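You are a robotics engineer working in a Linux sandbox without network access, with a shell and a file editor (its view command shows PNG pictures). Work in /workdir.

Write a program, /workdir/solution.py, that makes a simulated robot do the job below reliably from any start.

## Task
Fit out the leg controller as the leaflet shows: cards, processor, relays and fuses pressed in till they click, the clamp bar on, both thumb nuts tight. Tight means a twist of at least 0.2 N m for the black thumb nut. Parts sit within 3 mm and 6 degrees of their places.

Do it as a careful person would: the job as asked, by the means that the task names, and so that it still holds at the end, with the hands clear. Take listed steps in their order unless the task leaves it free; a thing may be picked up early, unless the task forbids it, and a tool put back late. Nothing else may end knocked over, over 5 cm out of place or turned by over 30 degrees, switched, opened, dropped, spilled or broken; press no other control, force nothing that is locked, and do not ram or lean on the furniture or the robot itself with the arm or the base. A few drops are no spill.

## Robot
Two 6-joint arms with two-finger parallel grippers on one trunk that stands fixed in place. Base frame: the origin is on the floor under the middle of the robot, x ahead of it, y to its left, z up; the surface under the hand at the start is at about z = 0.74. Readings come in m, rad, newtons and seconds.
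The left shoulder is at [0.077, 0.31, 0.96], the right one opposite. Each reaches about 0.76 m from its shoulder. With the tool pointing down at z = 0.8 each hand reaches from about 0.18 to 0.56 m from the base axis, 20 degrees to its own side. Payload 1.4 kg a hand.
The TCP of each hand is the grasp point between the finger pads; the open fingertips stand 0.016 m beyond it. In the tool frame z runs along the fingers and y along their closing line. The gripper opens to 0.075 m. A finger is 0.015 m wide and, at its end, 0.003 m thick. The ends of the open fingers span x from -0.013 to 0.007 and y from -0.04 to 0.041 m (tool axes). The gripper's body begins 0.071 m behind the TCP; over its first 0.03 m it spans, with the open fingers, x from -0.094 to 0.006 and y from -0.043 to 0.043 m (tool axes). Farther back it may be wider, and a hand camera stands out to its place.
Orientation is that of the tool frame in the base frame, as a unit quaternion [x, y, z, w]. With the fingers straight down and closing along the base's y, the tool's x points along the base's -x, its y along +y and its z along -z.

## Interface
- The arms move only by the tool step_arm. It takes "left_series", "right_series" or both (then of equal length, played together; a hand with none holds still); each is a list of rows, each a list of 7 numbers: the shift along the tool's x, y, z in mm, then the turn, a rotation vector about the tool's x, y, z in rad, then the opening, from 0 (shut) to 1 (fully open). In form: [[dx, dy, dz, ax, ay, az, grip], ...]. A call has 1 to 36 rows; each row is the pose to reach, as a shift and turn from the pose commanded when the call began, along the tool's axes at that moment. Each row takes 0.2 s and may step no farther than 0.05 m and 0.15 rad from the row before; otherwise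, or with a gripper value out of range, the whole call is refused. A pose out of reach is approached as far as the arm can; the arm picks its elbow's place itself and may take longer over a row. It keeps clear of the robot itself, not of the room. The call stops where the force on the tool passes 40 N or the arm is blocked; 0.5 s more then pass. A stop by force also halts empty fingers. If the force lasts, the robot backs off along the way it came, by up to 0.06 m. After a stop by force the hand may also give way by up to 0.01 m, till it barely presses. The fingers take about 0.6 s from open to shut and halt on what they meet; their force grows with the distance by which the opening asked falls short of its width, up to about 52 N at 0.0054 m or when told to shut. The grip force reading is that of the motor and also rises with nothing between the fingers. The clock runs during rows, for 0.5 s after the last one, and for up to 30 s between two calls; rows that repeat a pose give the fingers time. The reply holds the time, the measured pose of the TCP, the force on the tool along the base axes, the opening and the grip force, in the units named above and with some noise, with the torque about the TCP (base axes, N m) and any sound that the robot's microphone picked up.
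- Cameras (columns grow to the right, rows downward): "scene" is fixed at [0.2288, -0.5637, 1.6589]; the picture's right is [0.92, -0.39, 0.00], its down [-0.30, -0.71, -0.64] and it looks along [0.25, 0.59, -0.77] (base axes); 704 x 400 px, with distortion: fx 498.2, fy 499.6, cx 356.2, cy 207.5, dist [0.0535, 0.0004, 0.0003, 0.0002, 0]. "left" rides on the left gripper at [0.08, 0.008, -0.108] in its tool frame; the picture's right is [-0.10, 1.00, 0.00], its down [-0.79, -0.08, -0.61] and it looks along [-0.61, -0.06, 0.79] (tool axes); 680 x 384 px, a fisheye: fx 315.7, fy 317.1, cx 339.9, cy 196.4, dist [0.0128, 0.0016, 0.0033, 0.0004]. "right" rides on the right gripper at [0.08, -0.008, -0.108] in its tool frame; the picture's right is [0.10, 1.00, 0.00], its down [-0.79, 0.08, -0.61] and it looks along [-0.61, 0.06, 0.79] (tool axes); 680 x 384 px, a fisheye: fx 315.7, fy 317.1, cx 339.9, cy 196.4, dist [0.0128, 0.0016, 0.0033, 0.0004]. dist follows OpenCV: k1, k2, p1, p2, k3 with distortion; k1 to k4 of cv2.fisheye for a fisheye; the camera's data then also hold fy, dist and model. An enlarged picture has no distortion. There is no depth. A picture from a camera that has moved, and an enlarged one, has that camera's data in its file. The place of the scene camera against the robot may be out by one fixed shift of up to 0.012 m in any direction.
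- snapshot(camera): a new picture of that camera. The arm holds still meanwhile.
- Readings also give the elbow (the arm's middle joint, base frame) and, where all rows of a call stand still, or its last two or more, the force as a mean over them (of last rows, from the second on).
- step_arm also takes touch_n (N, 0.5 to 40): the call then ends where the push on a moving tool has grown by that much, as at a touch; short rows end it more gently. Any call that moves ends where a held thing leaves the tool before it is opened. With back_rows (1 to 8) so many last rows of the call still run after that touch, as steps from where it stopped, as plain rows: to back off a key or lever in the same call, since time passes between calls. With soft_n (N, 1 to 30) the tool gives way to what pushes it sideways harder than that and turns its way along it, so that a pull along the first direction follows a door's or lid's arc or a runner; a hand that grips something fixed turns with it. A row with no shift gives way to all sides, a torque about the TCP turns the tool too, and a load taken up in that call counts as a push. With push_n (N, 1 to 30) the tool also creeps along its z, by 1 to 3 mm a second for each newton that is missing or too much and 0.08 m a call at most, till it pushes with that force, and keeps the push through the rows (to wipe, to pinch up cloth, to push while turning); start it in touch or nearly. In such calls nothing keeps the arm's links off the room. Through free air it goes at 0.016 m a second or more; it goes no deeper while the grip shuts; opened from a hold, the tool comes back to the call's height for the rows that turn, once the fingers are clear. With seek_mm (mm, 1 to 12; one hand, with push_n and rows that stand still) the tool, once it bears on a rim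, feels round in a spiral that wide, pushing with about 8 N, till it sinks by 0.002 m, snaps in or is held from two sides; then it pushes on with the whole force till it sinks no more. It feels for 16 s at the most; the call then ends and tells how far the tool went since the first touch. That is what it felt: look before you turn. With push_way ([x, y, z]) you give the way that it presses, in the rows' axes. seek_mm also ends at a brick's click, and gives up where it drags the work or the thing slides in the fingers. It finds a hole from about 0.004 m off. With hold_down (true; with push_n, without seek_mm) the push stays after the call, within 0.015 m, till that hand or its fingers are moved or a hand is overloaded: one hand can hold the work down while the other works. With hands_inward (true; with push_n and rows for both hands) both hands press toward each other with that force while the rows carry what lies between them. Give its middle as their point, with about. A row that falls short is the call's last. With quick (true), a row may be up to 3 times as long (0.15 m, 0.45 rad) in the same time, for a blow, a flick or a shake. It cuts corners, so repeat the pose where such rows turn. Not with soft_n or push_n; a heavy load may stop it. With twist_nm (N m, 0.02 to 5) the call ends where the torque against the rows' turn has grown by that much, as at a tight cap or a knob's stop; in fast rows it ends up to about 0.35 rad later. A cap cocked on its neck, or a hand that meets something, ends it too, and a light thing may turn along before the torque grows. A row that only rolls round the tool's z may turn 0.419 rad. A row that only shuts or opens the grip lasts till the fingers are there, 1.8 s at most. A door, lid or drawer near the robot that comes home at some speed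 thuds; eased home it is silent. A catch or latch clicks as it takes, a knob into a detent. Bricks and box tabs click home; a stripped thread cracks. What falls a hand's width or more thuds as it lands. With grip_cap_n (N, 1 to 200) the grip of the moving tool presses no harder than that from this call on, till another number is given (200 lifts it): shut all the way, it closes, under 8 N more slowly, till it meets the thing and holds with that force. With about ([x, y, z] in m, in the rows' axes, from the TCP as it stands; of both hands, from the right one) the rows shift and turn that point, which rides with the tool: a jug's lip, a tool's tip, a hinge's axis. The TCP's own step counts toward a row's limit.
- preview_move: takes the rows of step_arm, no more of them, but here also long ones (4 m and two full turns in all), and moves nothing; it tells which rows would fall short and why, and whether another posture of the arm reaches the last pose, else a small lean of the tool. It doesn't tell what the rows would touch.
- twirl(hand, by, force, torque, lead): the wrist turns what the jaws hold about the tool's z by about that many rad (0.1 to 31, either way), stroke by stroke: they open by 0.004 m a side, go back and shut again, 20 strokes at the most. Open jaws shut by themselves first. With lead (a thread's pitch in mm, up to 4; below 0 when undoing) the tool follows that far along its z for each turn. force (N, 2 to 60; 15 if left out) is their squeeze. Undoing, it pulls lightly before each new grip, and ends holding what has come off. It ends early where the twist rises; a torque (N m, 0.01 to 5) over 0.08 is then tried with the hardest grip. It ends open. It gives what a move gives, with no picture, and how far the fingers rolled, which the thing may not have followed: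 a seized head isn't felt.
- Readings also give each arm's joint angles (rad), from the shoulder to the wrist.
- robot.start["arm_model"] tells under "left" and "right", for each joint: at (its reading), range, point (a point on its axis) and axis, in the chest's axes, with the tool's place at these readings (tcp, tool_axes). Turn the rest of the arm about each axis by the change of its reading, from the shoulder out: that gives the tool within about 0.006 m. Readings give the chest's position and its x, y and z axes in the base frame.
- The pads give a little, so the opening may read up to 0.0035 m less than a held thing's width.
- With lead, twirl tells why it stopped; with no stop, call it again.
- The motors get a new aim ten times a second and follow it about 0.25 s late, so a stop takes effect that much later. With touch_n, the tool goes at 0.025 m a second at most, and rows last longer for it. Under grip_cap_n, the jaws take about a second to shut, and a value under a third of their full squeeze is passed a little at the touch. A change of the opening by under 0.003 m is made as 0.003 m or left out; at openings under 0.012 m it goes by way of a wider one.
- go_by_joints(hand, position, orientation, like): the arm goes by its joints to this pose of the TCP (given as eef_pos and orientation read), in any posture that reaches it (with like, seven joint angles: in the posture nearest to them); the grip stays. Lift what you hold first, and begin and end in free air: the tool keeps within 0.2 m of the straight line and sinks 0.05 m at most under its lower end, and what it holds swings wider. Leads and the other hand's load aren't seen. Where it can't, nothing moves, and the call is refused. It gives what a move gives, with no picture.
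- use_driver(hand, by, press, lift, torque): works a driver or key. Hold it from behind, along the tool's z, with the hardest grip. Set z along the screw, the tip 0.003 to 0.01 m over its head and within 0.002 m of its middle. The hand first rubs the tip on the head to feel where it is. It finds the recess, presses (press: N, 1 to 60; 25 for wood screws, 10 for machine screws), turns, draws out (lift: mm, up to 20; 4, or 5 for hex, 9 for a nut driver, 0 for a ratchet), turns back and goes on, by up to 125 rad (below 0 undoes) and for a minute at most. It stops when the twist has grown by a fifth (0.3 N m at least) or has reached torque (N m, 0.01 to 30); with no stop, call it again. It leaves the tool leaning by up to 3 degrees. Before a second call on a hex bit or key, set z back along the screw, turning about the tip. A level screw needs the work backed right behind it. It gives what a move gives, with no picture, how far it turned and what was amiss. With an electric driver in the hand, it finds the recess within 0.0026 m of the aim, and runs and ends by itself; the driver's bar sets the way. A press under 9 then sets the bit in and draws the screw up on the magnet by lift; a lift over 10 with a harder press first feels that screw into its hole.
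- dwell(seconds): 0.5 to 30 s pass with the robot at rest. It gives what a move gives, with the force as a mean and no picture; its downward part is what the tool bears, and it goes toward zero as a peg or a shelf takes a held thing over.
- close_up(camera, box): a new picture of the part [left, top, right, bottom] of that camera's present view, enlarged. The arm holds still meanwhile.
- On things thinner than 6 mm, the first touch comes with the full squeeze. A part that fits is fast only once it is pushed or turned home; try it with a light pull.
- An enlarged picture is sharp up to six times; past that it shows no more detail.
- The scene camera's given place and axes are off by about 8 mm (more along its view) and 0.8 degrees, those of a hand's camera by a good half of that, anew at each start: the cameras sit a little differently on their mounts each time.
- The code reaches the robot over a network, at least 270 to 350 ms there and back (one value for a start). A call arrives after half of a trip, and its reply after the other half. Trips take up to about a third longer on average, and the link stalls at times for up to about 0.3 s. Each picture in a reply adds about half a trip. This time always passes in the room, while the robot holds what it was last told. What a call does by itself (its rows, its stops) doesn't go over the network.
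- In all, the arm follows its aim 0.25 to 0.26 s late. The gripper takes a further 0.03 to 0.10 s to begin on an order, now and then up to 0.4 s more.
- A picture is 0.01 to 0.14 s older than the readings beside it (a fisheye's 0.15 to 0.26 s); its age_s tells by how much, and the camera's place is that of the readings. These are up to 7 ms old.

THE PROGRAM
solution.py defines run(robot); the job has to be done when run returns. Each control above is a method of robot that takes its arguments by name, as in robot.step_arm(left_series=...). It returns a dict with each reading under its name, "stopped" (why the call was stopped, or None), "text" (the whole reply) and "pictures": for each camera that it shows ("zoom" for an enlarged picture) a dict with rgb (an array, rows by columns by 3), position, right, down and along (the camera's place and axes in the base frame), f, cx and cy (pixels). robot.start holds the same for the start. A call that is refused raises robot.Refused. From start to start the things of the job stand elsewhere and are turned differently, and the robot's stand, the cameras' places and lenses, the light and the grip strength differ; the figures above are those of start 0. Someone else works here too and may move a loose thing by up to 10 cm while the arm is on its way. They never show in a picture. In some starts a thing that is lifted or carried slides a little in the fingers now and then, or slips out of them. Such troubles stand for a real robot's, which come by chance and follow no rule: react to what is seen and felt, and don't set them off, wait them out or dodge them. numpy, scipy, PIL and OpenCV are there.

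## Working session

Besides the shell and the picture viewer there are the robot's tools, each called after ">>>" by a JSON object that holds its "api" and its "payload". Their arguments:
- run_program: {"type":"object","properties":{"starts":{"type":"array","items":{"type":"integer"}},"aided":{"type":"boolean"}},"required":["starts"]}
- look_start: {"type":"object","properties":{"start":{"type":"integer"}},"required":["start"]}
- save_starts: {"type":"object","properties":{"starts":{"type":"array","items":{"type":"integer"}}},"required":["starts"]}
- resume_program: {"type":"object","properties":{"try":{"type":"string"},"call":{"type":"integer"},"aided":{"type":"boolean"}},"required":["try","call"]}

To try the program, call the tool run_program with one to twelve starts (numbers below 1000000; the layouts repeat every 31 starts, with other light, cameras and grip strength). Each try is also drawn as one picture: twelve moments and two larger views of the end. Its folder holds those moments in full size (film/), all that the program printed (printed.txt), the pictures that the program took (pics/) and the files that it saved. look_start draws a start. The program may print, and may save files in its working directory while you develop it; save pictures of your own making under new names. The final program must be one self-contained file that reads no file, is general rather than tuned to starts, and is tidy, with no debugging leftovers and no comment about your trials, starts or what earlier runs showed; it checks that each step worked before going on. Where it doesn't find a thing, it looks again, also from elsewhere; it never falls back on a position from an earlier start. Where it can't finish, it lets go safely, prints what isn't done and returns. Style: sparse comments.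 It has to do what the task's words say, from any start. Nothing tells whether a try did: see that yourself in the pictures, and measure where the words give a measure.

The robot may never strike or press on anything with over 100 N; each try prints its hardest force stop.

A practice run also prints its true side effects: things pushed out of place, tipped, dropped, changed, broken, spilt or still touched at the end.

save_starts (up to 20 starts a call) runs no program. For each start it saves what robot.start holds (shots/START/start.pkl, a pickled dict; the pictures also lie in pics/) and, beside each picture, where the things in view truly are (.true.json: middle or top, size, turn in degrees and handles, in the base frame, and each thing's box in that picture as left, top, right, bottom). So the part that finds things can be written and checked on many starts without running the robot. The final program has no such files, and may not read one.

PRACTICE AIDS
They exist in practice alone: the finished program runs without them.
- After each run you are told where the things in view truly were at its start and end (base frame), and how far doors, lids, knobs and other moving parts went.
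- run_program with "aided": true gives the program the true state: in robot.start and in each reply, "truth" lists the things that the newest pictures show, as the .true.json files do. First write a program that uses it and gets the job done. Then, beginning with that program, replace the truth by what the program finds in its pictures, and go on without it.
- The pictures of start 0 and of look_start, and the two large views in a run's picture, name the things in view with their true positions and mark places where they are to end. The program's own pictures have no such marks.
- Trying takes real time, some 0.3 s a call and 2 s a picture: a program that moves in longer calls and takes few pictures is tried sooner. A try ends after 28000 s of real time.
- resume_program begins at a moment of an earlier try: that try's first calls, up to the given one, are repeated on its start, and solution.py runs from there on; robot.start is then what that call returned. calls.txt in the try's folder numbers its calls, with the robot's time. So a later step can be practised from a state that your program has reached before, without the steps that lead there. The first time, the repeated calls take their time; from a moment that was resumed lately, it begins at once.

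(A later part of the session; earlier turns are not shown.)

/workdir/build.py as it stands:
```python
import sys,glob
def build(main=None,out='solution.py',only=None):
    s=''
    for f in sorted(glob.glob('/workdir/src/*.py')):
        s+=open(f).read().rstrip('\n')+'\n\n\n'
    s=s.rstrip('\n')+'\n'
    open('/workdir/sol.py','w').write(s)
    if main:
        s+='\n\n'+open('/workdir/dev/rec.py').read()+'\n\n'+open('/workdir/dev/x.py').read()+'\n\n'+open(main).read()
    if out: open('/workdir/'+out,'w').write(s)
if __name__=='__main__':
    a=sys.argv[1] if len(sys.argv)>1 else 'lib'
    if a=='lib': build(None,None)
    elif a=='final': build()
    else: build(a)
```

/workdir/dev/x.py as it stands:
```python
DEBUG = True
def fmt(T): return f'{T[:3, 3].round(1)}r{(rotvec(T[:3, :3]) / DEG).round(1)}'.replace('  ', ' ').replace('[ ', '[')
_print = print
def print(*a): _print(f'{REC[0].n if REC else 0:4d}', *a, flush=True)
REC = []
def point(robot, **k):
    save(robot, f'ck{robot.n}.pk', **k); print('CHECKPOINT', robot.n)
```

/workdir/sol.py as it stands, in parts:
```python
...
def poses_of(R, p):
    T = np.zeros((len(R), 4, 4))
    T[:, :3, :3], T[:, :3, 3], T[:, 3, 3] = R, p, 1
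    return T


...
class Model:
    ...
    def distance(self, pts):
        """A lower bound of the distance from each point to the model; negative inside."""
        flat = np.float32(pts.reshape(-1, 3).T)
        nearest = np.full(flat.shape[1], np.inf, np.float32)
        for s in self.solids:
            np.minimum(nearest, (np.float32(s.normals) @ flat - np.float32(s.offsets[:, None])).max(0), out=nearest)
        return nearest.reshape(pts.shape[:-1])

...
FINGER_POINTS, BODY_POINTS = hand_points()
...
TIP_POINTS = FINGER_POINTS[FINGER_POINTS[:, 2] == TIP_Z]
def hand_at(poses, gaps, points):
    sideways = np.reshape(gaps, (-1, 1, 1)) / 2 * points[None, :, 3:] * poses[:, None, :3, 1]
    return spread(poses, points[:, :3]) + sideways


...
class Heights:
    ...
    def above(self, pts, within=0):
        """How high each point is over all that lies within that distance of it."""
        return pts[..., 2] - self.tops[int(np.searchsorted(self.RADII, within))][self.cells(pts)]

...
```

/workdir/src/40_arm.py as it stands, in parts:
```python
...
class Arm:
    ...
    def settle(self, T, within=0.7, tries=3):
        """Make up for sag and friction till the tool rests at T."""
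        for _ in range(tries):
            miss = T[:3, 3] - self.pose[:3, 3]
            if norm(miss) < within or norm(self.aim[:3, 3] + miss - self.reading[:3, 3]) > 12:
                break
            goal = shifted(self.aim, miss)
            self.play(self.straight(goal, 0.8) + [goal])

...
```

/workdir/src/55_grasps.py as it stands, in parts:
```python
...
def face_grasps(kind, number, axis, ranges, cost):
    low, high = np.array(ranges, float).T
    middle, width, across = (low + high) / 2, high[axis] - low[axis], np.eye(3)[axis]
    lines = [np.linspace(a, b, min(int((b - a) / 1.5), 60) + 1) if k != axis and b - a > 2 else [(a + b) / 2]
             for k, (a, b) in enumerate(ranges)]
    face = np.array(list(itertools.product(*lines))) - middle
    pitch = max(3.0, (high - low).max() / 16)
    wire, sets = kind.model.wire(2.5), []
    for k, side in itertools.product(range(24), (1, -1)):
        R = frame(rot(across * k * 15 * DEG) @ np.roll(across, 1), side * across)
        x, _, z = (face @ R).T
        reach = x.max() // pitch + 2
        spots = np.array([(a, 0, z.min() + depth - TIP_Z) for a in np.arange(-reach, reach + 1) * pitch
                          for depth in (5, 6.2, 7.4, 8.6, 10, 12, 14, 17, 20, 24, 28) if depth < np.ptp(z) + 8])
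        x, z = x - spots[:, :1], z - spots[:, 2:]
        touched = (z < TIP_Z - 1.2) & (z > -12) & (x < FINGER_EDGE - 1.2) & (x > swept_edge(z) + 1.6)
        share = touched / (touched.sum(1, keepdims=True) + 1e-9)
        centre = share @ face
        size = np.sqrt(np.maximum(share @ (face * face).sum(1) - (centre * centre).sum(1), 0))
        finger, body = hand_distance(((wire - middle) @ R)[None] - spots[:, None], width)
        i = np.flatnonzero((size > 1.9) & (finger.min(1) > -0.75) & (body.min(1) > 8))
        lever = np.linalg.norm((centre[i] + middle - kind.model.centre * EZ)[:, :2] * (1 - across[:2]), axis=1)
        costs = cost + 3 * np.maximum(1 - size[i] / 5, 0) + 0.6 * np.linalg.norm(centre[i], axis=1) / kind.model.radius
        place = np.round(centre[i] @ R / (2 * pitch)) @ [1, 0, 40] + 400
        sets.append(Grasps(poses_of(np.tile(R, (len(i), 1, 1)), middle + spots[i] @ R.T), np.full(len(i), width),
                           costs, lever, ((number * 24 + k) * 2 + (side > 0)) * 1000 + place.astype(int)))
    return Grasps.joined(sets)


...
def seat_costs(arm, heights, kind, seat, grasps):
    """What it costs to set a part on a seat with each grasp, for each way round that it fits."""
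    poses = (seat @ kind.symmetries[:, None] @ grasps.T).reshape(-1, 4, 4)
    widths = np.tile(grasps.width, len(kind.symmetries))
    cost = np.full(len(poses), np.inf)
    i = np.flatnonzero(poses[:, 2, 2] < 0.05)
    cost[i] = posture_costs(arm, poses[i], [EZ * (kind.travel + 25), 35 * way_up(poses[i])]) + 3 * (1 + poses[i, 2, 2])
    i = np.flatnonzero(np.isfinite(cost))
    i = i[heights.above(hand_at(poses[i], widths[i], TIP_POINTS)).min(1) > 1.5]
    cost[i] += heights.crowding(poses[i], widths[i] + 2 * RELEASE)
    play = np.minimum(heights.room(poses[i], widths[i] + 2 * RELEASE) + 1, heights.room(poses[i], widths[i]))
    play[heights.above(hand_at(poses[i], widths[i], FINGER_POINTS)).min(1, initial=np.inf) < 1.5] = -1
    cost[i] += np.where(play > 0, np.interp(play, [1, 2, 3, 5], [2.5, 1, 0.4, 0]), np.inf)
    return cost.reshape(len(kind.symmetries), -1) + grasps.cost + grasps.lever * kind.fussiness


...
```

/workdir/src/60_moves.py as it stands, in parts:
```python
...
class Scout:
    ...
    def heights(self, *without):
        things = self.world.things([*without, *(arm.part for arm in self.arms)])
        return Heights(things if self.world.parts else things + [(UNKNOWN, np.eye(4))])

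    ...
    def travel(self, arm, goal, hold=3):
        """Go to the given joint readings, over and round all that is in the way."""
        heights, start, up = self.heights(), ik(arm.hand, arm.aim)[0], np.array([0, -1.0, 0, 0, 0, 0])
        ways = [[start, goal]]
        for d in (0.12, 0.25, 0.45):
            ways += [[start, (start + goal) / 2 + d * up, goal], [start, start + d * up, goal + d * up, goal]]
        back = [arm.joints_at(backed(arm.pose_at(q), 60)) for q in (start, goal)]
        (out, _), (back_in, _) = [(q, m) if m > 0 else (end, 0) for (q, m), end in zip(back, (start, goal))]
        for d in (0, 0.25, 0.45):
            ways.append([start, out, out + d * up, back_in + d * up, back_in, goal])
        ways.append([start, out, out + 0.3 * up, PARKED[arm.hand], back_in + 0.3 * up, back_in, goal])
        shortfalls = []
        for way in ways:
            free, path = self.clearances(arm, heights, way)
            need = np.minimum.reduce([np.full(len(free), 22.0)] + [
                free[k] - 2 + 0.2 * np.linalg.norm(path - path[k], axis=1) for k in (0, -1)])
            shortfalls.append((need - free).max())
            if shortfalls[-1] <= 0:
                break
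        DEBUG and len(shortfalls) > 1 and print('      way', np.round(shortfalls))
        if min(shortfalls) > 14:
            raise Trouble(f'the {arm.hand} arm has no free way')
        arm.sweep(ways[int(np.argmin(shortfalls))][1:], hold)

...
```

```bash
cd /workdir; export OMP_NUM_THREADS=1 OPENBLAS_NUM_THREADS=1; python3 - <<'E'
import re
def sub(f,a,b):
    s=open(f).read(); assert s.count(a)==1,(f,a,s.count(a)); open(f,'w').write(s.replace(a,b))
sub('src/55_grasps.py',"""        i = np.flatnonzero((size > 1.9) & (finger.min(1) > -0.75) & (body.min(1) > 8))
""","""        i = np.flatnonzero((size > 1.9) & (finger.min(1) > -0.75) & (body.min(1) > 8))
        for spare in (1.5, 4.5):
            poses = poses_of(np.tile(R, (len(i), 1, 1)), middle + spots[i] @ R.T)
            i = i[kind.model.distance(hand_at(poses, width + 2 * spare, FINGER_POINTS)).min(1, initial=9) > 0.9]
""")
sub('src/55_grasps.py',"""    i = np.flatnonzero(np.isfinite(cost))
    i = i[heights.above(hand_at(poses[i], widths[i], TIP_POINTS)).min(1) > 1.5]
""","""    cost[i[heights.above(hand_at(poses[i], widths[i], TIP_POINTS)).min(1, initial=0) < 0]] = np.inf
    i = np.flatnonzero(np.isfinite(cost))
""")
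sub('src/40_arm.py',"arm.aim" if False else "self.reading[:3, 3]) > 12:","self.reading[:3, 3]) > 16:")
sub('src/60_moves.py',"""        if min(shortfalls) > 14:""","""        if min(shortfalls) > 14 or free[-1] < -12:""")
E
python3 build.py; time python3 -m dev.feas
```

```text
motor card 5777 675 [ 875 2720  310 1872] 1.3
processor 6666 747 [ 884  834 2864 2084] 1.1
relay 15276 1612 [5580 5292 4404] 0.6
red fuse 11208 988 [5388 3668 2152] 0.5
orange fuse 11208 988 [5388 3668 2152] 0.4
green fuse 11208 988 [5388 3668 2152] 0.4
yellow fuse 11208 988 [5388 3668 2152] 0.4
clamp bar 4052 316 [1824 2228] 0.6
thumb nut 4046 312 [ 966 3080] 0.3
0 [470.  54.] 34.0 0/0@0 0/0@0 0/2@0 0/2@0 1/1@15 1/1@30 1/2@30 0/0@15 0/0@0 0/0@0 0/0@0 0/0@0 1/1@0 1/2@15 5
1 [497. -70.] 3.0 0/0@0 1/0@15 2/1@15 2/1@30 1/0@15 4/1@30 -/1@30 1/0@0 1/0@0 1/0@0 1/0@0 0/0@0 1/1@0 2/2@45 4
2 [510. -63.] -15.0 0/0@15 1/1@15 2/2@30 -/2@30 2/1@15 3/1@30 -/1@30 1/0@0 1/0@0 0/0@0 0/0@0 0/0@15 1/1@0 3/2@45 4
3 [528. 135.] -172.0 1/-@30 1/-@15 0/1@15 0/1@0 0/4@0 0/1@0 0/1@0 0/-@15 0/-@15 1/-@30 1/-@30 0/1@0 2/3@45 1/1@0 4
4 [566. 139.] -89.0 2/-@30 2/-@30 2/4@30 2/3@30 0/2@15 0/1@15 1/1@30 0/3@0 0/7@0 0/-@0 0/-@0 8/-@90 1/-@30 2/2@45 4
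5 [509. 132.] -91.0 0/-@0 0/3@0 1/3@15 1/2@15 0/1@0 0/1@0 0/1@15 0/2@0 0/3@0 0/-@0 0/-@0 0/2@15 1/-@15 1/2@30 4
6 [473.  51.] 76.0 0/0@0 0/0@0 0/1@0 0/1@0 0/1@0 0/2@0 0/3@0 0/1@15 1/0@15 1/0@15 1/0@15 0/0@0 1/1@0 1/2@0 4
7 [506.  54.] 171.0 1/2@30 1/2@15 0/1@15 0/0@15 0/1@0 0/1@0 0/1@0 0/1@15 1/3@30 1/5@30 1/-@30 0/1@15 2/2@45 1/1@0 4
8 [511.  59.] 160.0 1/2@30 1/2@15 0/1@15 0/0@0 0/2@0 0/1@0 0/1@0 0/1@15 1/2@30 1/4@30 2/5@30 0/1@0 2/2@45 1/1@0 4
9 [520.  50.] -90.0 1/3@15 2/2@45 2/2@30 2/2@30 1/1@15 0/0@15 1/0@15 0/1@0 0/1@0 0/1@0 0/2@0 1/2@30 1/3@30 2/1@30 4
10 [513.  55.] 85.0 0/0@15 0/1@0 0/2@0 0/2@0 0/1@30 0/4@15 0/-@15 1/1@30 1/1@30 1/1@30 1/1@30 0/0@0 1/1@0 1/2@0 4
11 [504.  55.] 159.0 1/2@30 1/2@15 0/1@15 0/0@0 0/2@0 0/1@0 0/1@0 0/1@15 1/1@30 1/2@30 2/5@30 0/1@0 2/2@45 1/1@0 4
12 [534.  89.] 81.0 0/1@15 0/1@0 0/2@0 0/4@0 1/5@30 1/-@30 1/-@30 1/2@30 1/1@30 1/1@30 1/1@30 0/1@0 1/1@15 1/3@0 4
13 [512.  44.] -99.0 2/3@15 2/2@30 2/1@45 2/1@30 0/1@15 0/0@15 1/0@0 0/1@0 0/1@0 0/2@0 0/3@0 -/1@30 1/3@15 2/1@30 4
14 [518.  67.] -1.0 0/1@0 0/2@15 1/3@15 1/6@30 1/1@30 1/2@30 2/3@45 0/1@15 0/0@15 0/0@0 0/0@0 0/1@0 1/1@0 2/4@30 4
15 [494. -58.] -152.0 2/1@30 2/1@15 2/0@15 2/0@0 0/0@0 0/0@0 0/0@0 1/0@15 1/1@30 1/1@30 1/1@30 -/0@0 2/2@45 1/1@0 5
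16 [519. 157.] -87.0 0/-@0 0/6@0 1/3@15 1/3@15 0/1@0 0/1@0 0/1@15 0/3@0 0/4@0 0/-@0 0/-@0 0/5@15 1/-@15 1/2@30 4
17 [476.  55.] -92.0 0/2@15 0/2@15 1/1@45 1/1@30 0/1@0 0/0@0 0/0@0 0/1@0 0/1@0 0/1@0 0/1@0 0/1@15 1/2@0 1/1@15 5
18 [520.  50.] -90.0 1/3@15 2/2@45 2/2@30 2/2@30 1/1@15 0/0@15 1/0@15 0/1@0 0/1@0 0/1@0 0/2@0 1/2@30 1/3@30 2/1@30 4
19 [474. -55.] -85.0 1/1@30 1/1@30 2/0@15 2/0@0 1/0@0 1/0@0 2/0@0 0/0@0 0/0@0 0/0@0 0/0@0 1/0@15 1/1@15 2/1@0 5
20 [507. -76.] 170.0 -/0@15 4/1@15 1/0@0 1/0@0 1/1@15 0/0@15 0/0@0 1/1@30 -/1@30 -/1@45 -/5@60 1/0@0 5/1@30 1/1@0 4
21 [496.  38.] 32.0 0/0@0 0/1@0 0/2@0 0/5@15 1/1@15 1/2@30 1/2@45 0/0@15 0/0@0 0/0@0 0/0@0 0/0@0 1/1@0 1/3@15 4
22 [520.  50.] -90.0 1/3@15 2/2@45 2/2@30 2/2@30 1/1@15 0/0@15 1/0@15 0/1@0 0/1@0 0/1@0 0/2@0 1/2@30 1/3@30 2/1@30 4
23 [515. -60.] -97.0 2/2@30 2/2@30 2/1@30 3/1@30 1/0@0 1/0@0 1/0@0 1/0@15 0/0@15 0/1@15 0/1@15 3/1@30 1/2@30 3/1@15 5
24 [491.  29.] 166.0 1/1@30 1/1@15 0/0@15 0/0@0 0/1@0 0/1@0 0/0@0 0/1@15 1/1@30 1/2@30 1/5@30 0/0@0 2/1@30 1/1@0 5
25 [497.   1.] -9.0 0/1@0 0/1@15 1/2@15 1/2@30 1/1@15 2/1@30 2/1@45 0/0@15 0/0@0 0/0@0 0/0@0 0/1@0 1/1@0 2/2@45 4
26 [520.  61.] -93.0 1/3@30 2/2@30 2/2@30 2/1@45 1/1@15 0/0@15 1/0@15 0/1@0 0/1@0 0/2@0 0/3@0 1/1@45 1/3@30 2/1@30 4
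27 [474. 111.] 159.0 0/2@15 0/1@0 0/1@0 0/1@0 0/2@0 0/1@0 0/1@0 0/1@0 0/1@15 0/2@15 1/5@30 0/0@0 1/2@30 1/1@0 4
28 [520.  50.] -90.0 1/3@15 2/2@45 2/2@30 2/2@30 1/1@15 0/0@15 1/0@15 0/1@0 0/1@0 0/1@0 0/2@0 1/2@30 1/3@30 2/1@30 4
29 [521.  49.] 79.0 0/0@15 1/1@15 0/2@0 0/2@0 1/2@30 1/5@30 1/-@30 1/1@30 1/1@30 1/1@30 1/1@30 0/0@0 1/1@0 1/2@0 3
30 [514. -35.] -93.0 2/2@30 2/2@30 2/1@30 2/1@30 1/1@15 1/0@0 1/0@0 0/0@15 0/0@15 0/1@15 0/1@0 1/1@15 1/2@30 3/1@15 5
real	2m15.333s
user	2m8.273s
sys	0m6.110s
```

```bash
cd /workdir; python3 build.py dev/j2.py
```

```text
(no output)
```

>>> {"api": "run_program", "payload": {"starts": [0,9,14,20], "aided": true}}

```text
start 0: the program ran to its end; ended at 657 s after 285 calls; force stops 0; side effects: ctl fuse red is still touched; picture: runs/021_start0/film.png
truly, at the start (base frame, m): leg controller chassis middle [0.47, 0.054, 0.785], turned 34.0 degrees; orange clamp bar middle [0.538, 0.33, 0.763], turned -90.0 degrees; purple motor card middle [0.472, 0.412, 0.775], turned -90.0 degrees; purple motor card middle [0.472, 0.356, 0.775], turned -90.0 degrees; purple motor card middle [0.503, 0.297, 0.765], turned 102.0 degrees; purple motor card middle [0.433, 0.219, 0.756], turned 62.0 degrees; yellow blade fuse middle [0.637, -0.267, 0.756], turned 0.0 degrees; green blade fuse middle [0.447, -0.171, 0.755], turned 55.0 degrees; orange blade fuse middle [0.599, -0.318, 0.755], turned 21.0 degrees; red blade fuse middle [0.508, -0.223, 0.755], turned 148.0 degrees; blue power relay middle [0.409, -0.282, 0.751], turned 71.0 degrees; blue power relay middle [0.43, -0.372, 0.751], turned -57.0 degrees; red processor module middle [0.556, -0.156, 0.764], turned -90.0 degrees; black thumb nut middle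 [0.646, 0.341, 0.747], turned -87.0 degrees; black thumb nut middle [0.582, 0.403, 0.758], turned 71.0 degrees; motor card board middle [0.53, 0.33, 0.753], turned -90.0 degrees
truly, at the end (base frame, m): leg controller chassis middle [0.47, 0.054, 0.785], turned 34.0 degrees; orange clamp bar middle [0.538, 0.33, 0.763], turned -90.0 degrees; purple motor card middle [0.472, 0.412, 0.775], turned -90.0 degrees; purple motor card middle [0.472, 0.356, 0.775], turned -90.0 degrees; purple motor card middle [0.503, 0.297, 0.765], turned 102.0 degrees; purple motor card middle [0.433, 0.219, 0.756], turned 62.0 degrees; yellow blade fuse middle [0.637, -0.267, 0.756], turned 0.0 degrees; green blade fuse middle [0.447, -0.171, 0.755], turned 55.0 degrees; orange blade fuse middle [0.599, -0.318, 0.755], turned 21.0 degrees; red blade fuse middle [0.407, -0.116, 0.895], turned -139.0 degrees; blue power relay middle [0.517, 0.082, 0.779], turned 46.0 degrees; blue power relay middle [0.43, -0.372, 0.751], turned -57.0 degrees; red processor module middle [0.506, 0.032, 0.776], turned 34.0 degrees; black thumb nut middle [0.646, 0.341, 0.747], turned -87.0 degrees; black thumb nut middle [0.582, 0.403, 0.758], turned 71.0 degrees; fuse and relay board middle [0.53, -0.228, 0.753], turned -90.0 degrees
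 [-3.6 -7.1 -4.9]r[32.4  4.5 -16.8] 
 207   want [0. 0.] land [-0.3 2.3 5.6]r[-0.5 -0.6 0.9] push [-1.7 5.8 -1.5]r[1.3 -0.  0.5] 
 214   want [-1.  -0.4] land [-0.7 1.7 4.7]r[1.3 0.3 0.2] push [-2.6 6.4 -1.5]r[1.7 0.5 0. ] 
 221   want [-2.4 -1.9] land [-2.7 -1.1 6.5]r[0.7 0. 0.3] push [-3.3 5.6 -1.6]r[1.6 0.5 -0.1] 
 228   want [0.9 0.7] land [-1.1 1.8 4.4]r[1.1 0.6 -0.3] push [-2.7 5.7 -1.7]r[1.6 0.5 -0.2] 
 235   want [ 0.6 -0.6] land [-0.4 0.6 5.2]r[0.5 0. 0.1] push [-2.4 5.8 -1.8]r[1.7 0.4 -0. ] 
 242   want [2.5 2.4] land [1. 2.6 3.5]r[1. 0.6 0.2] push [-1.6 6.6 -1.9]r[1.8 0.7 -0. ] 
 247 [-1.3 0.7 4.8]r[0.5 0.1 -0.3]
 249   force 4 [0.81 0.08 3.45] [-4.4 6.3 -1.7]r[1.5 1. 0. ] 28 
 251   force 6 [-0.88  0.26  4.73] [-4.4 6.4 -1.9]r[1.6 0.9 -0.2] 48 
 253   force 8 [ 1.03 -0.54  6.86] [-4.4 6.5 -1.9]r[1.5 0.6 -0.3] 68 
 255   force 10 [-0.33 -0.25  8.99] [-4.2 6.1 -2. ]r[1.6 0. -0.5] 87 
 256 the left arm was stopped: stopped in row 8 (left hand): the arm was blocked; the commanded pose is now the measured one
 259 time 313 30
 259       way [25. 14. -6.]
 264     inspect red fuse 0.54 0.51 [501.2 -218.4 758.3]r[107.2 -32. 110.7] 1 [-0.4 -0.9 -0.5]
 264   plan red fuse 5.2 ('right', '[12.1 0.  1. ]r[109.6  -0. -142.8]', np.float64(28.8), '[501.6 -218.9 770.4]r[45.9 157.2 -5.6]')
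 266     sight 0.81 156 0.96 589 [-0.2 -0.4 -2.5] 1.3
 268     sight 0.81 147 0.96 550 [ 0.1 -0.  -0.2] 0.1
 273     shut 27.8 28.8
 276     hold 0.77 0.45 [-0.6 -0.1 -0.5]r[0.1 0.4 -0.3] 27.8
 276   bring right inf 4.7 ('[0.  5. 25.2]r[110.4 110.4 -29.6]', '[404.4 -111.5 896. ]r[-33.4 -84.2 -53.9]')
 278     hold 0.81 0.73 [0.5 0.1 -0.5]r[-0.1 -0.7 -0.1] 27.8
 278       way [14. -9.]
 280     sight 0.9 69 0.83 287 [-1.   3.1 -1. ] 0.9
 282     sight 0.82 63 0.76 254 [-0.1 -0.6 -0.1] 0.6
aceback (most recent call last):
  File "solution.py", line 2326, in run
    seats = F.free_seats(kind); part = F.fetch(kind, seats); seat = F.bring(part, seats); F.hover(part, seat); arm = part.arm
                                                                    ~~~~~~~^^^^^^^^^^^^^
  File "solution.py", line 2173, in bring
    self.hand_over(part, grasp, place)
    ~~~~~~~~~~~~~~^^^^^^^^^^^^^^^^^^^^
  File "solution.py", line 2119, in hand_over
    T = self.close_in(taker, part, part.pose, grasp, -goal[:3, 2], 6)
  File "solution.py", line 2030, in close_in
    raise Trouble(f'the fingers did not get round the {kind.name}')
<run_path>.Trouble: the fingers did not get round the red fuse

start 9: the program ran to its end; ended at 105 s after 45 calls; force stops 0; side effects: ctl processor is still touched; picture: runs/021_start9/film.png
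truly, at the start (base frame, m): leg controller chassis middle [0.52, 0.05, 0.785], turned -90.0 degrees; orange clamp bar middle [0.554, 0.328, 0.763], turned -89.0 degrees; purple motor card middle [0.487, 0.409, 0.775], turned -89.0 degrees; purple motor card middle [0.488, 0.353, 0.775], turned -89.0 degrees; purple motor card middle [0.489, 0.297, 0.775], turned -89.0 degrees; purple motor card middle [0.49, 0.241, 0.775], turned -89.0 degrees; yellow blade fuse middle [0.451, -0.292, 0.755], turned -77.0 degrees; green blade fuse middle [0.483, -0.093, 0.75], turned 93.0 degrees; orange blade fuse middle [0.48, -0.379, 0.744], turned -85.0 degrees; red blade fuse middle [0.462, -0.232, 0.755], turned -27.0 degrees; blue power relay middle [0.507, -0.312, 0.762], turned 175.0 degrees; blue power relay middle [0.561, -0.369, 0.755], turned -102.0 degrees; red processor module middle [0.533, -0.202, 0.765], turned -170.0 degrees; black thumb nut middle [0.601, 0.418, 0.758], turned -11.0 degrees; black thumb nut middle [0.595, 0.32, 0.758], turned -176.0 degrees; motor card board middle [0.546, 0.328, 0.753], turned -89.0 degrees
truly, at the end (base frame, m): leg controller chassis middle [0.52, 0.05, 0.785], turned -90.0 degrees; orange clamp bar middle [0.554, 0.328, 0.763], turned -89.0 degrees; purple motor card middle [0.487, 0.409, 0.775], turned -89.0 degrees; purple motor card middle [0.488, 0.353, 0.775], turned -89.0 degrees; purple motor card middle [0.489, 0.297, 0.775], turned -89.0 degrees; purple motor card middle [0.49, 0.241, 0.775], turned -89.0 degrees; yellow blade fuse middle [0.451, -0.292, 0.755], turned -77.0 degrees; green blade fuse middle [0.483, -0.093, 0.75], turned 93.0 degrees; orange blade fuse middle [0.48, -0.379, 0.744], turned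 -85.0 degrees; red blade fuse middle [0.462, -0.232, 0.755], turned -27.0 degrees; blue power relay middle [0.507, -0.312, 0.762], turned 133.0 degrees; blue power relay middle [0.561, -0.369, 0.755], turned -102.0 degrees; red processor module middle [0.534, -0.202, 0.765], turned -170.0 degrees; black thumb nut middle [0.601, 0.418, 0.758], turned -11.0 degrees; black thumb nut middle [0.595, 0.32, 0.758], turned -176.0 degrees; fuse and relay board middle [0.53, -0.23, 0.753], turned -90.0 degrees
 holder red fuse [ 470. -149.  768.] 0.0
  33    holder red fuse [ 469. -205.  768.] 0.0
  33    holder red fuse [ 469. -261.  768.] 0.0
  33    holder red fuse [ 468. -317.  768.] 0.0
  33    holder orange fuse [ 470. -149.  768.] 0.0
  33    holder orange fuse [ 469. -205.  768.] 0.0
  33    holder orange fuse [ 469. -261.  768.] 0.0
  33    holder orange fuse [ 468. -317.  768.] 0.0
  33    holder green fuse [ 470. -149.  768.] 0.0
  33    holder green fuse [ 469. -205.  768.] 0.0
  33    holder green fuse [ 469. -261.  768.] 0.0
  33    holder green fuse [ 468. -317.  768.] 0.0
  33    holder yellow fuse [ 470. -149.  768.] 0.0
  33    holder yellow fuse [ 469. -205.  768.] 0.0
  33    holder yellow fuse [ 469. -261.  768.] 0.0
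  33    holder yellow fuse [ 468. -317.  768.] 0.0
  33    cand red [ 458. -232.  757.] 0.86 3 [0.05, 0.63]
  33    cand red [ 534. -225.  764.] 0.47 3 [0.24]
  33    cand red [ 525. -189.  767.] 0.46 3 [0.06]
  33    cand red [ 538. -188.  753.] 0.42 3 [0.08]
  33    cand red [ 548. -226.  747.] 0.38 3 [0.04]
  33    cand red [ 527. -203.  766.] 0.33 3 [0.44]
  33    cand blue [ 514. -316.  759.] 0.88 3 [0.76]
  33    cand blue [ 560. -379.  761.] 0.85 3 [0.66]
  33    cand orange [ 476. -377.  750.] 0.81 3 [0.76]
  33    cand green [490. -99. 753.] 0.66 3 [0.6]
  33    cand yellow [ 449. -290.  756.] 0.8 3 [0.49]
  33    cand dark [602. 318. 758.] 0.88 3 [0.67]
  33    cand dark [608. 416. 757.] 0.86 3 [0.63]
  38     inspect processor 0.59 0.56 [535.1 -205.5 760.1]r[ 6.9  -5.9 -169.9] 0 [ 0.6 -0.5 -0.4]
  38   plan processor 1.1 ('right', '[6.8 4. 21.9]r[173.9  0. -46.6]', np.float64(26.0), '[527.1 -209.2 781.6]r[-14. 144.8 -1.7]')
  40     sight 0.67 183 0.85 617 [-0.2  0.3  0.1] 0.2
  42     sight 0.74 170 0.85 533 [-0.   0.   0.1] 0.2
ck (most recent call last):
  File "solution.py", line 2326, in run
    seats = F.free_seats(kind); part = F.fetch(kind, seats); seat = F.bring(part, seats); F.hover(part, seat); arm = part.arm
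                                       ~~~~~~~^^^^^^^^^^^^^
  File "solution.py", line 2158, in fetch
    self.pick(part, arm, grasp)
    ~~~~~~~~~^^^^^^^^^^^^^^^^^^
  File "solution.py", line 2101, in pick
    part.T = self.close_in(arm, part, part.T, grasp, way, 4)
             ~~~~~~~~~~~~~^^^^^^^^^^^^^^^^^^^^^^^^^^^^^^^^^^
  File "solution.py", line 2030, in close_in
    raise Trouble(f'the fingers did not get round the {kind.name}')
<run_path>.Trouble: the fingers did not get round the processor

start 14: the program ran to its end; ended at 91 s after 39 calls; force stops 0; side effects: none; picture: runs/021_start14/film.png
truly, at the start (base frame, m): leg controller chassis middle [0.518, 0.067, 0.785], turned -1.0 degrees; orange clamp bar middle [0.545, 0.345, 0.763], turned -79.0 degrees; purple motor card middle [0.465, 0.413, 0.775], turned -79.0 degrees; purple motor card middle [0.476, 0.358, 0.775], turned -79.0 degrees; purple motor card middle [0.46, 0.321, 0.763], turned -79.0 degrees; purple motor card middle [0.503, 0.214, 0.756], turned 174.0 degrees; yellow blade fuse middle [0.518, -0.28, 0.755], turned 28.0 degrees; green blade fuse middle [0.48, -0.065, 0.744], turned -105.0 degrees; orange blade fuse middle [0.745, -0.345, 0.744], turned -167.0 degrees; red blade fuse middle [0.484, -0.179, 0.755], turned -8.0 degrees; blue power relay middle [0.573, -0.206, 0.762], turned 150.0 degrees; blue power relay middle [0.401, -0.209, 0.754], turned 170.0 degrees; red processor module middle [0.522, -0.097, 0.76], turned 23.0 degrees; black thumb nut middle [0.45, 0.448, 0.758], turned -66.0 degrees; black thumb nut middle [0.63, 0.226, 0.751], turned 162.0 degrees; motor card board middle [0.537, 0.344, 0.753], turned -79.0 degrees
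truly, at the end (base frame, m): leg controller chassis middle [0.518, 0.067, 0.785], turned -1.0 degrees; orange clamp bar middle [0.545, 0.345, 0.763], turned -79.0 degrees; purple motor card middle [0.465, 0.413, 0.775], turned -79.0 degrees; purple motor card middle [0.476, 0.358, 0.775], turned -79.0 degrees; purple motor card middle [0.46, 0.321, 0.763], turned -79.0 degrees; purple motor card middle [0.503, 0.214, 0.756], turned 174.0 degrees; yellow blade fuse middle [0.518, -0.28, 0.755], turned 28.0 degrees; green blade fuse middle [0.48, -0.065, 0.744], turned -105.0 degrees; orange blade fuse middle [0.745, -0.345, 0.744], turned -167.0 degrees; red blade fuse middle [0.484, -0.179, 0.755], turned -8.0 degrees; blue power relay middle [0.573, -0.206, 0.762], turned 152.0 degrees; blue power relay middle [0.401, -0.209, 0.754], turned 170.0 degrees; red processor module middle [0.59, -0.039, 0.751], turned -13.0 degrees; black thumb nut middle [0.45, 0.448, 0.758], turned -66.0 degrees; black thumb nut middle [0.63, 0.226, 0.751], turned 162.0 degrees; fuse and relay board middle [0.53, -0.23, 0.753], turned -90.0 degrees
  35    holder motor card [457. 414. 775.] 0.38
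  35    holder motor card [468. 359. 775.] 0.33
  35    holder motor card [479. 304. 775.] 0.02
  35    holder motor card [489. 249. 775.] 0.0
  35    holder processor [ 549. -157.  764.] 0.0
  35    holder relay [ 549. -234.  770.] 0.0
  35    holder relay [ 549. -306.  770.] 0.0
  35    holder red fuse [ 462. -145.  768.] 0.0
  35    holder red fuse [ 462. -201.  768.] 0.0
  35    holder red fuse [ 462. -257.  768.] 0.0
  35    holder red fuse [ 462. -313.  768.] 0.0
  35    holder orange fuse [ 462. -145.  768.] 0.0
  35    holder orange fuse [ 462. -201.  768.] 0.0
  35    holder orange fuse [ 462. -257.  768.] 0.0
  35    holder orange fuse [ 462. -313.  768.] 0.0
  35    holder green fuse [ 462. -145.  768.] 0.0
  35    holder green fuse [ 462. -201.  768.] 0.0
  35    holder green fuse [ 462. -257.  768.] 0.0
  35    holder green fuse [ 462. -313.  768.] 0.0
  35    holder yellow fuse [ 462. -145.  768.] 0.0
  35    holder yellow fuse [ 462. -201.  768.] 0.0
  35    holder yellow fuse [ 462. -257.  768.] 0.0
  35    holder yellow fuse [ 462. -313.  768.] 0.0
  35    cand purple [450. 316. 765.] 0.81 3 [0.72]
  35    cand purple [506. 225. 754.] 0.62 3 [0.54]
  35    cand red [ 471. -176.  753.] 0.74 3 [0.04, 0.48]
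  35    cand red [ 516. -111.  763.] 0.55 3 [0.45]
  35    cand blue [ 576. -208.  758.] 0.88 3 [0.72]
  35    cand blue [ 394. -202.  760.] 0.8 3 [0.36]
  35    cand orange [ 743. -336.  750.] 0.76 3 [0.72]
  35    cand green [470. -66. 752.] 0.73 3 [0.69]
  35    cand yellow [ 508. -282.  755.] 0.75 3 [0.47]
  35    cand dark [625. 225. 753.] 0.82 3 [0.31]
  35    cand dark [445. 450. 755.] 0.48 2 [0.26]
  39     inspect processor 0.0 0 [513.5 -98.2 757.9]r[-17.3  5.1 21.2] 6 [-2.2 -0.2 -0.1]
Traceback (most recent call last):
  File "solution.py", line 2326, in run
    seats = F.free_seats(kind); part = F.fetch(kind, seats); seat = F.bring(part, seats); F.hover(part, seat); arm = part.arm
                                       ~~~~~~~^^^^^^^^^^^^^
  File "solution.py", line 2152, in fetch
    self.inspect(part)
    ~~~~~~~~~~~~^^^^^^
  File "solution.py", line 1992, in inspect
    raise Lost(f'the {kind.name} is not where it was', centre)
<run_path>.Lost: the processor is not where it was

start 20: the program ran to its end; ended at 284 s after 141 calls; force stops 0; side effects: ctl relay is still touched; picture: runs/021_start20/film.png
truly, at the start (base frame, m): leg controller chassis middle [0.507, -0.076, 0.785], turned 170.0 degrees; orange clamp bar middle [0.551, 0.228, 0.763], turned -80.0 degrees; purple motor card middle [0.472, 0.297, 0.775], turned -80.0 degrees; purple motor card middle [0.482, 0.242, 0.775], turned -80.0 degrees; purple motor card middle [0.503, 0.211, 0.774], turned -49.0 degrees; purple motor card middle [0.5, 0.132, 0.775], turned -80.0 degrees; yellow blade fuse middle [0.563, -0.204, 0.755], turned 123.0 degrees; green blade fuse middle [0.513, -0.322, 0.755], turned 8.0 degrees; orange blade fuse middle [0.394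, -0.236, 0.744], turned -177.0 degrees; red blade fuse middle [0.445, -0.266, 0.755], turned 84.0 degrees; blue power relay middle [0.437, -0.452, 0.762], turned -115.0 degrees; blue power relay middle [0.609, -0.472, 0.751], turned 10.0 degrees; red processor module middle [0.544, -0.249, 0.764], turned -88.0 degrees; black thumb nut middle [0.602, 0.277, 0.758], turned -27.0 degrees; black thumb nut middle [0.626, 0.119, 0.758], turned 171.0 degrees; fuse and relay board middle [0.522, -0.322, 0.753], turned -88.0 degrees
truly, at the end (base frame, m): leg controller chassis middle [0.507, -0.076, 0.785], turned 170.0 degrees; orange clamp bar middle [0.551, 0.228, 0.763], turned -80.0 degrees; purple motor card middle [0.472, 0.297, 0.775], turned -80.0 degrees; purple motor card middle [0.482, 0.242, 0.775], turned -80.0 degrees; purple motor card middle [0.503, 0.211, 0.774], turned -49.0 degrees; purple motor card middle [0.5, 0.132, 0.775], turned -80.0 degrees; yellow blade fuse middle [0.563, -0.204, 0.755], turned 123.0 degrees; green blade fuse middle [0.513, -0.322, 0.755], turned 8.0 degrees; orange blade fuse middle [0.394, -0.236, 0.744], turned -177.0 degrees; red blade fuse middle [0.445, -0.266, 0.755], turned 84.0 degrees; blue power relay middle [0.437, -0.451, 0.802], turned -108.0 degrees; blue power relay middle [0.609, -0.472, 0.751], turned 10.0 degrees; red processor module middle [0.496, -0.036, 0.776], turned 170.0 degrees; black thumb nut middle [0.626, 0.119, 0.758], turned 171.0 degrees; fuse and relay board middle [0.522, -0.322, 0.753], turned -88.0 degrees; motor card board middle [0.543, 0.227, 0.753], turned -80.0 degrees
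  55     offset [-0.5 1. 11.9]r[-0.1 0. -0.1]
  55 CHECKPOINT 55
  55 LEAN 15 [4.4 4.1 25.7]r[178.4  0. -23.6]
  60   want [ 0. -0.] land [0. 0.2 7.4]r[-0.2 -0.4 -0.1] push [0.1 0.1 5.4]r[-0.2 -0.3 -0.1] 
  67   want [-0. -0.] land [0.1 0.9 7.5]r[-0.1 1.1 -0.1] push [0.1 0.8 6. ]r[0.3 0.5 -0.2] 
  74   want [1.6 2.1] land [3. 1.8 6.4]r[0.2 0. -0.2] push [4.6 3.9 0.2]r[0.4 -0.8 -0.2] 
  81   want [0.5 1.1] land [0. -0.2 6.9]r[-0.3 -0. -0.2] push [0. -0.3 5.6]r[-0.5 0.2 -0.1] 
  88   want [0.2 2.2] land [0. 1. 7.]r[0.  0.8 -0.2] push [-0.  0.8 5.9]r[0.2 0.5 -0.2] 
  95   want [ 1.6 -2.5] land [-0.1 -1.6 6.9]r[0.1 0.3 -0.2] push [-0.1 -1.5 6.3]r[-0.3 0.1 -0. ] 
 102   want [ 1.8 -2.3] land [0.6 -1.8 6.8]r[-0.1 -0.1 -0.1] push [0.5 -1.4 6.3]r[-0.3 0.3 -0.1] 
 107 [-0.1 -0.6 7.2]r[0.  0.3 -0.1]
 109   force 4 [3.83 2.63 4.18] [0. -0.6 5.9]r[-0.1 0.2 -0.1] 18 
 111   force 6 [-0.73  0.    6.03] [0. -0.6 5.5]r[-0.4 0.3 -0.2] 27 
 113   force 8 [0.86 0.16 7.84] [0. -0.6 5.5]r[-0.3 0.1 -0.1] 35 
 115   force 10 [-0.67 -0.61  9.76] [0.1 -0.6 5.4]r[-0.4 -0. -0.1] 44 
 117   force 12 [-0.63 -0.87 10.96] [0.1 -0.5 5.5]r[-0.4 -0.3 -0. ] 53 
 119   force 14 [-1.06 -0.83 13.27] [-0. -0.4 5.2]r[-0.2 -0.4 -0.1] 61 
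 121   force 16 [-0.74 -0.21 14.89] [-0.1 -0.2 3.1]r[-0.1 -0.1 -0.1] 69 
 123   force 19 [ 2.85  1.58 16.93] [-0.1 -0.1 0.1]r[-0.2 0.1 -0.1] 78 snap
 126 time 147 19
 130     inspect relay 0.68 0.56 [450.1 -452.5 761.7]r[-102.1  41.2 101.9] 1 [-1.   0.1 -0.7]
 130   plan relay 4.1 ('right', '[-7.  0.  0.5]r[127.3  0. 127.3]', np.float64(28.0), '[449.7 -452.1 768.7]r[66.6 167.1 -0.8]')
 132     sight 0.86 159 0.91 996 [ 1.4 -0.6  0.1] 0.4
 134     sight 0.89 156 0.91 1017 [-0.   0.2 -0.1] 0.1
 138     shut 26.9 28.0
 141     hold 0.92 0.83 [-0.3 -0.2 1.7]r[-1.8 0.1 -0.5] 26.9
 ~~~~~~~^^^^^^^^^^^^^
  File "solution.py", line 2170, in bring
    cost, _, grasp, place = route.handover(part.arm, hold, direct.min())
                            ~~~~~~~~~~~~~~^^^^^^^^^^^^^^^^^^^^^^^^^^^^^^
  File "solution.py", line 1825, in handover
    T, extra = meeting(giver, taker, self.heights, holds[i], takers[j])
               ~~~~~~~^^^^^^^^^^^^^^^^^^^^^^^^^^^^^^^^^^^^^^^^^^^^^^^^^
  File "solution.py", line 1772, in meeting
    T, cost = costs(poses_of(Rotation.from_rotvec(jitter[:, :3] * 0.2 * scale).as_matrix() @ T[:3, :3],
                                                                                             ~^^^^^^^^
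TypeError: 'NoneType' object is not subscriptable
```

```bash
cd /workdir; grep -v -e holder -e cand runs/021_start0/printed.txt | cut -c1-200 | head -75; python3 -m dev.lag 021_start9 | tail -4;  python3 -m dev.lag 021_start0 | tail -5
```

```text
  38     inspect processor 0.66 0.56 [554. -154.  758.5]r[0.1 -0.2 -90.4] 1 [ 0.2 -0.7 -1.1]
  38   plan processor 8.8 ('right', '[-0.9 4. 26.4]r[-0. -150.  -0.]', np.float64(26.0), '[558. -153.1 784.9]r[-110.9 -110.2 -29.8]')
  40     sight 0.87 120 0.83 802 [0.  0.3 1.3] 0.1
  42     sight 0.82 122 0.83 721 [-0.1  0.   0.4] 0.4
  47     shut 25.2 26.0
  50     hold 0.75 0.52 [0.1 0.2 0.1]r[0.4 -0.  0.1] 25.2
  50   bring right inf 8.9 ('[0. -13.6 -0.4]r[-58.1 -58.1 -75.7]', '[337.9 123.4 809.3]r[38.6 -91.9 128.3]')
  50       way [79. 58. 20. 42. -9.]
  53     hold 0.78 0.61 [0.2 -0. -0.2]r[-0.2 -0.5 0.1] 25.2
  55     sight 0.66 66 0.56 135 [ 0.5 -1.8  1. ] 0.4
  57     sight 0.74 67 0.68 241 [-0.2 -0.2 -0. ] 0.7
  62     shut 27.0 28.0
  64       way [ 42.  37. -10.]
  67     hold 0.79 0.53 [-0.  1.4 0.1]r[-0.4 0.4 0.3] 27.0
  67   bring left inf 4.7 ('[-6.8 4. 21.9]r[0. 150.  0.]', '[472. -58.6 879.9]r[70.6 82.5 -68.7]')
  67       way [105.  71.  57.  44.   4.  24. -16.]
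  69     hold 0.77 0.47 [-0. -0.1 0. ]r[-0.1 0.1 -0.1] 27.0
  71     sight 0.71 127 0.74 461 [-0.4 -0.  -0.4] 0.4
  73     sight 0.69 125 0.72 388 [-0.1 -0.  -0.1] 0.3
  78     shut 25.2 26.0
  80       way [ 30.   7. -10.]
  83     hold 0.73 0.48 [1.4 -0.1 -0.3]r[-0.8 0.1 0.1] 25.2
  83   bring right 0.9 0.9 False
  83       way [27.  2. -3.]
  85     hold 0.71 0.57 [0.3 -0. -0.2]r[0.1 0.1 -0.1] 25.2
  85     offset [-1.4 -0.9 31.2]r[-0.  0.4 -0.1]
  87     hold 0.69 0.55 [0.1 0. 0. ]r[0. -0.3 -0.1] 25.2
  87     offset [-0. -0.8 15.4]r[-0. -0.2 -0.2]
  87 CHECKPOINT 87
  87 LEAN 31 [-9.2 3.8 22.8]r[0.2 149.6  0.9]
  92   want [ 0. -0.] land [0.1 -0.7 7.5]r[0. -0.3 -0. ] push [-0. -0.6 5.8]r[-0. -0. -0.2] 
  99   want [-0. -0.] land [0.2 -0.3 7.2]r[0.1 -0.2 -0.2] push [0.2 -0.3 5.5]r[0.1 -0.3 -0.2] 
 106   want [1.6 2.1] land [1.2 2.5 7.1]r[0.1 -0.2 -0.1] push [1.2 2.6 7.1]r[0.2 -0.3 0. ] 
 113   want [0.5 1.1] land [-0.2 2.3 7. ]r[0.1 -0.1 -0.1] push [-0.3 2.2 7.1]r[0.4 -0.1 -0.1] 
 120   want [0.2 2.2] land [-1.3 2.6 7.1]r[0.3 0.2 -0.1] push [-0.7 2.7 7.1]r[0.4 0.1 0. ] 
 127   want [ 1.6 -2.5] land [0.2 -0.2 7.2]r[0.2 -0.  0.2] push [0. -0.2 5.6]r[0.2 -0.1 0.2] 
 134   want [ 1.8 -2.3] land [0.3 -0.4 6.9]r[0.2 0.2 0.1] push [0.2 -0.4 5.5]r[0.2 -0.1 0.1] 
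 139 [0.3 0.1 7.4]r[0.2 -0.2 0.1]
 141   force 4 [-2.3  -2.4   3.59] [0.2 0.1 6.1]r[-0. -0.1 0.1] 28 
 143   force 6 [0.08 0.09 5.84] [0.1 0. 5.5]r[-0.1 -0.2 0. ] 42 
 145   force 8 [-1.85 -1.37  7.25] [0.1 0.1 5.5]r[-0.1 -0.  0. ] 55 
 147   force 10 [-2.07 -1.58  9.24] [0.1 0.1 4.5]r[-0.1 0.1 0. ] 67 
 149   force 12 [-0.02 -0.07 11.01] [0.2 0.1 4. ]r[-0.1 0.1 -0.1] 80 
 151   force 14 [-0.84 -0.46 13.21] [0. 0. 3.5]r[-0.1 -0.  0.1] 92 
 153   force 16 [-0.26 -0.15 15.3 ] [0. 0.1 3.2]r[-0.1 0.1 -0.1] 104 
 155   force 19 [ 0.3   0.57 17.18] [0.3 0. -0. ]r[0.1 -0.2 0.1] 121 snap
 159 time 197 23
 163     inspect relay 0.56 0.51 [404.5 -287.2 750.4]r[-85.3 -57.8 -84.3] 0 [ 0.5 -0.4 -0.7]
 163   plan relay 4.6 ('right', '[20.  0. 10.3]r[0. -75. -0.]', np.float64(28.0), '[408.4 -277.5 770.3]r[-141.1 -96.  -17.8]')
 165     sight 0.7 147 0.82 910 [-0.1 -0.2  0.4] 0.3
 167     sight 0.7 144 0.8 931 [0.1 0.1 0.1] 0.6
 172     shut 27.0 28.0
 175     hold 0.69 0.55 [-0.9 0.1 -0.7]r[0.1 -0.5 0.1] 27.0
 175   bring right inf 4.9 ('[0.  4.3 26. ]r[110.4 110.4 -29.6]', '[404.4 -111.5 896. ]r[-33.4 -84.2 -53.9]')
 177     hold 0.88 0.79 [-0.3 0. -0.2]r[0.  0. -0.1] 27.0
 177       way [ 19. -10.]
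 179     sight 0.89 115 0.83 770 [-0.2  0.2 -0.2] 0.4
 181     sight 0.91 115 0.81 753 [0.1 0.2 0.3] 0.3
 186     shut 21.1 22.0
 191     hold 0.88 0.78 [-0.1 0.5 0.3]r[0.1 0.3 0.1] 21.1
 191   bring left 0.4 0.4 False
 191       way [34.  4. -3.]
 193     hold 0.79 0.55 [-0.1 -0.5 -0.3]r[0. -0.1 -0.2] 21.1
 193     offset [-3.  0. 33.7]r[0.3 -0.2 -0.6]
 195     hold 0.73 0.5 [-0.  0.2 0.1]r[-0.1 0. -0.2] 21.1
 195     offset [-1.2 -0. 17. ]r[0.1 -0.2 -0.5]
 195 CHECKPOINT 195
 195 LEAN 30 [0.2 4.2 25.2]r[110.1 110.6 -29.2]
 200   want [ 0. -0.] land [-0.3 -0.3 9.1]r[-0.5 -0.4 -0.1] push [-3.6 -7.1 -4.9]r[32.4  4.5 -16.8] 
 207   want [0. 0.] land [-0.3 2.3 5.6]r[-0.5 -0.6 0.9] push [-1.7 5.8 -1.5]r[1.3 -0.  0.5] 
 214   want [-1.  -0.4] land [-0.7 1.7 4.7]r[1.3 0.3 0.2] push [-2.6 6.4 -1.5]r[1.7 0.5 0. ] 
 221   want [-2.4 -1.9] land [-2.7 -1.1 6.5]r[0.7 0. 0.3] push [-3.3 5.6 -1.6]r[1.6 0.5 -0.1] 
 228   want [0.9 0.7] land [-1.1 1.8 4.4]r[1.1 0.6 -0.3] push [-2.7 5.7 -1.7]r[1.6 0.5 -0.2] 
 235   want [ 0.6 -0.6] land [-0.4 0.6 5.2]r[0.5 0. 0.1] push [-2.4 5.8 -1.8]r[1.7 0.4 -0. ] 
 242   want [2.5 2.4] land [1. 2.6 3.5]r[1. 0.6 0.2] push [-1.6 6.6 -1.9]r[1.8 0.7 -0. ] 
7 r 8 aimmove [-1.4  3.6  3.5  6.4  2.   1.9] lag [-0.08  0.49 -0.09  0.46  0.22  0.15] mm [-1.5 -1.1 -2.8]
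41 r 8 aimmove [-0.5  3.2  1.7 -5.   0.4 -0.1] lag [-0.31  0.55 -0.05 -0.08  0.3  -0.08] mm [-0.5 -1.9 -4. ]
43 r 12 aimmove [-0.2  2.7  1.  -3.8  0.2 -0.2] lag [-0.37  0.58  0.21 -0.54  0.43 -0.27] mm [-0.7 -2.2 -4.8]
44 r 9 aimmove [-0.3  0.5  0.7 -1.2  0.2 -0.2] lag [-0.28  1.01  0.61 -1.06 -0.14 -0.35] mm [-2.5 -3.7 -9.3]
272 r 5 aimmove [ 0.  -0.1  0.8 -0.7 -0.   0. ] lag [ 0.24  0.77  1.28 -0.62 -0.52  0.11] mm [ -8.2  -1.2 -10.7]
274 r 9 aimmove [-0.2 -5.5 -4.   8.5 -0.2 -0.3] lag [ 0.14 -0.58 -0.02  0.31  0.09  0.  ] mm [0.1 1.4 4.4]
281 l 9 aimmove [-4.2  3.9 -5.1 -0.   3.  -1. ] lag [-0.01  0.26 -0.46 -2.12 -0.58  0.55] mm [ 0.7 -2.4  8.7]
283 l 12 aimmove [-2.5  1.9 -3.6  1.6  2.3  0. ] lag [-0.62 -0.05 -0.52 -0.95 -0.04  0.9 ] mm [-2.1 -5.5  7.5]
285 l 10 aimmove [ 7.9 -5.8  9.   0.8 -7.   2.2] lag [ 0.5  -0.57  0.05 -1.38 -1.17  0.63] mm [0.6 1.  9.9]
```

```bash
cd /workdir; python3 -m dev.show 021_start0 4 400 191 193 195 198 200 205 207 255
```

```text
(no output)
```

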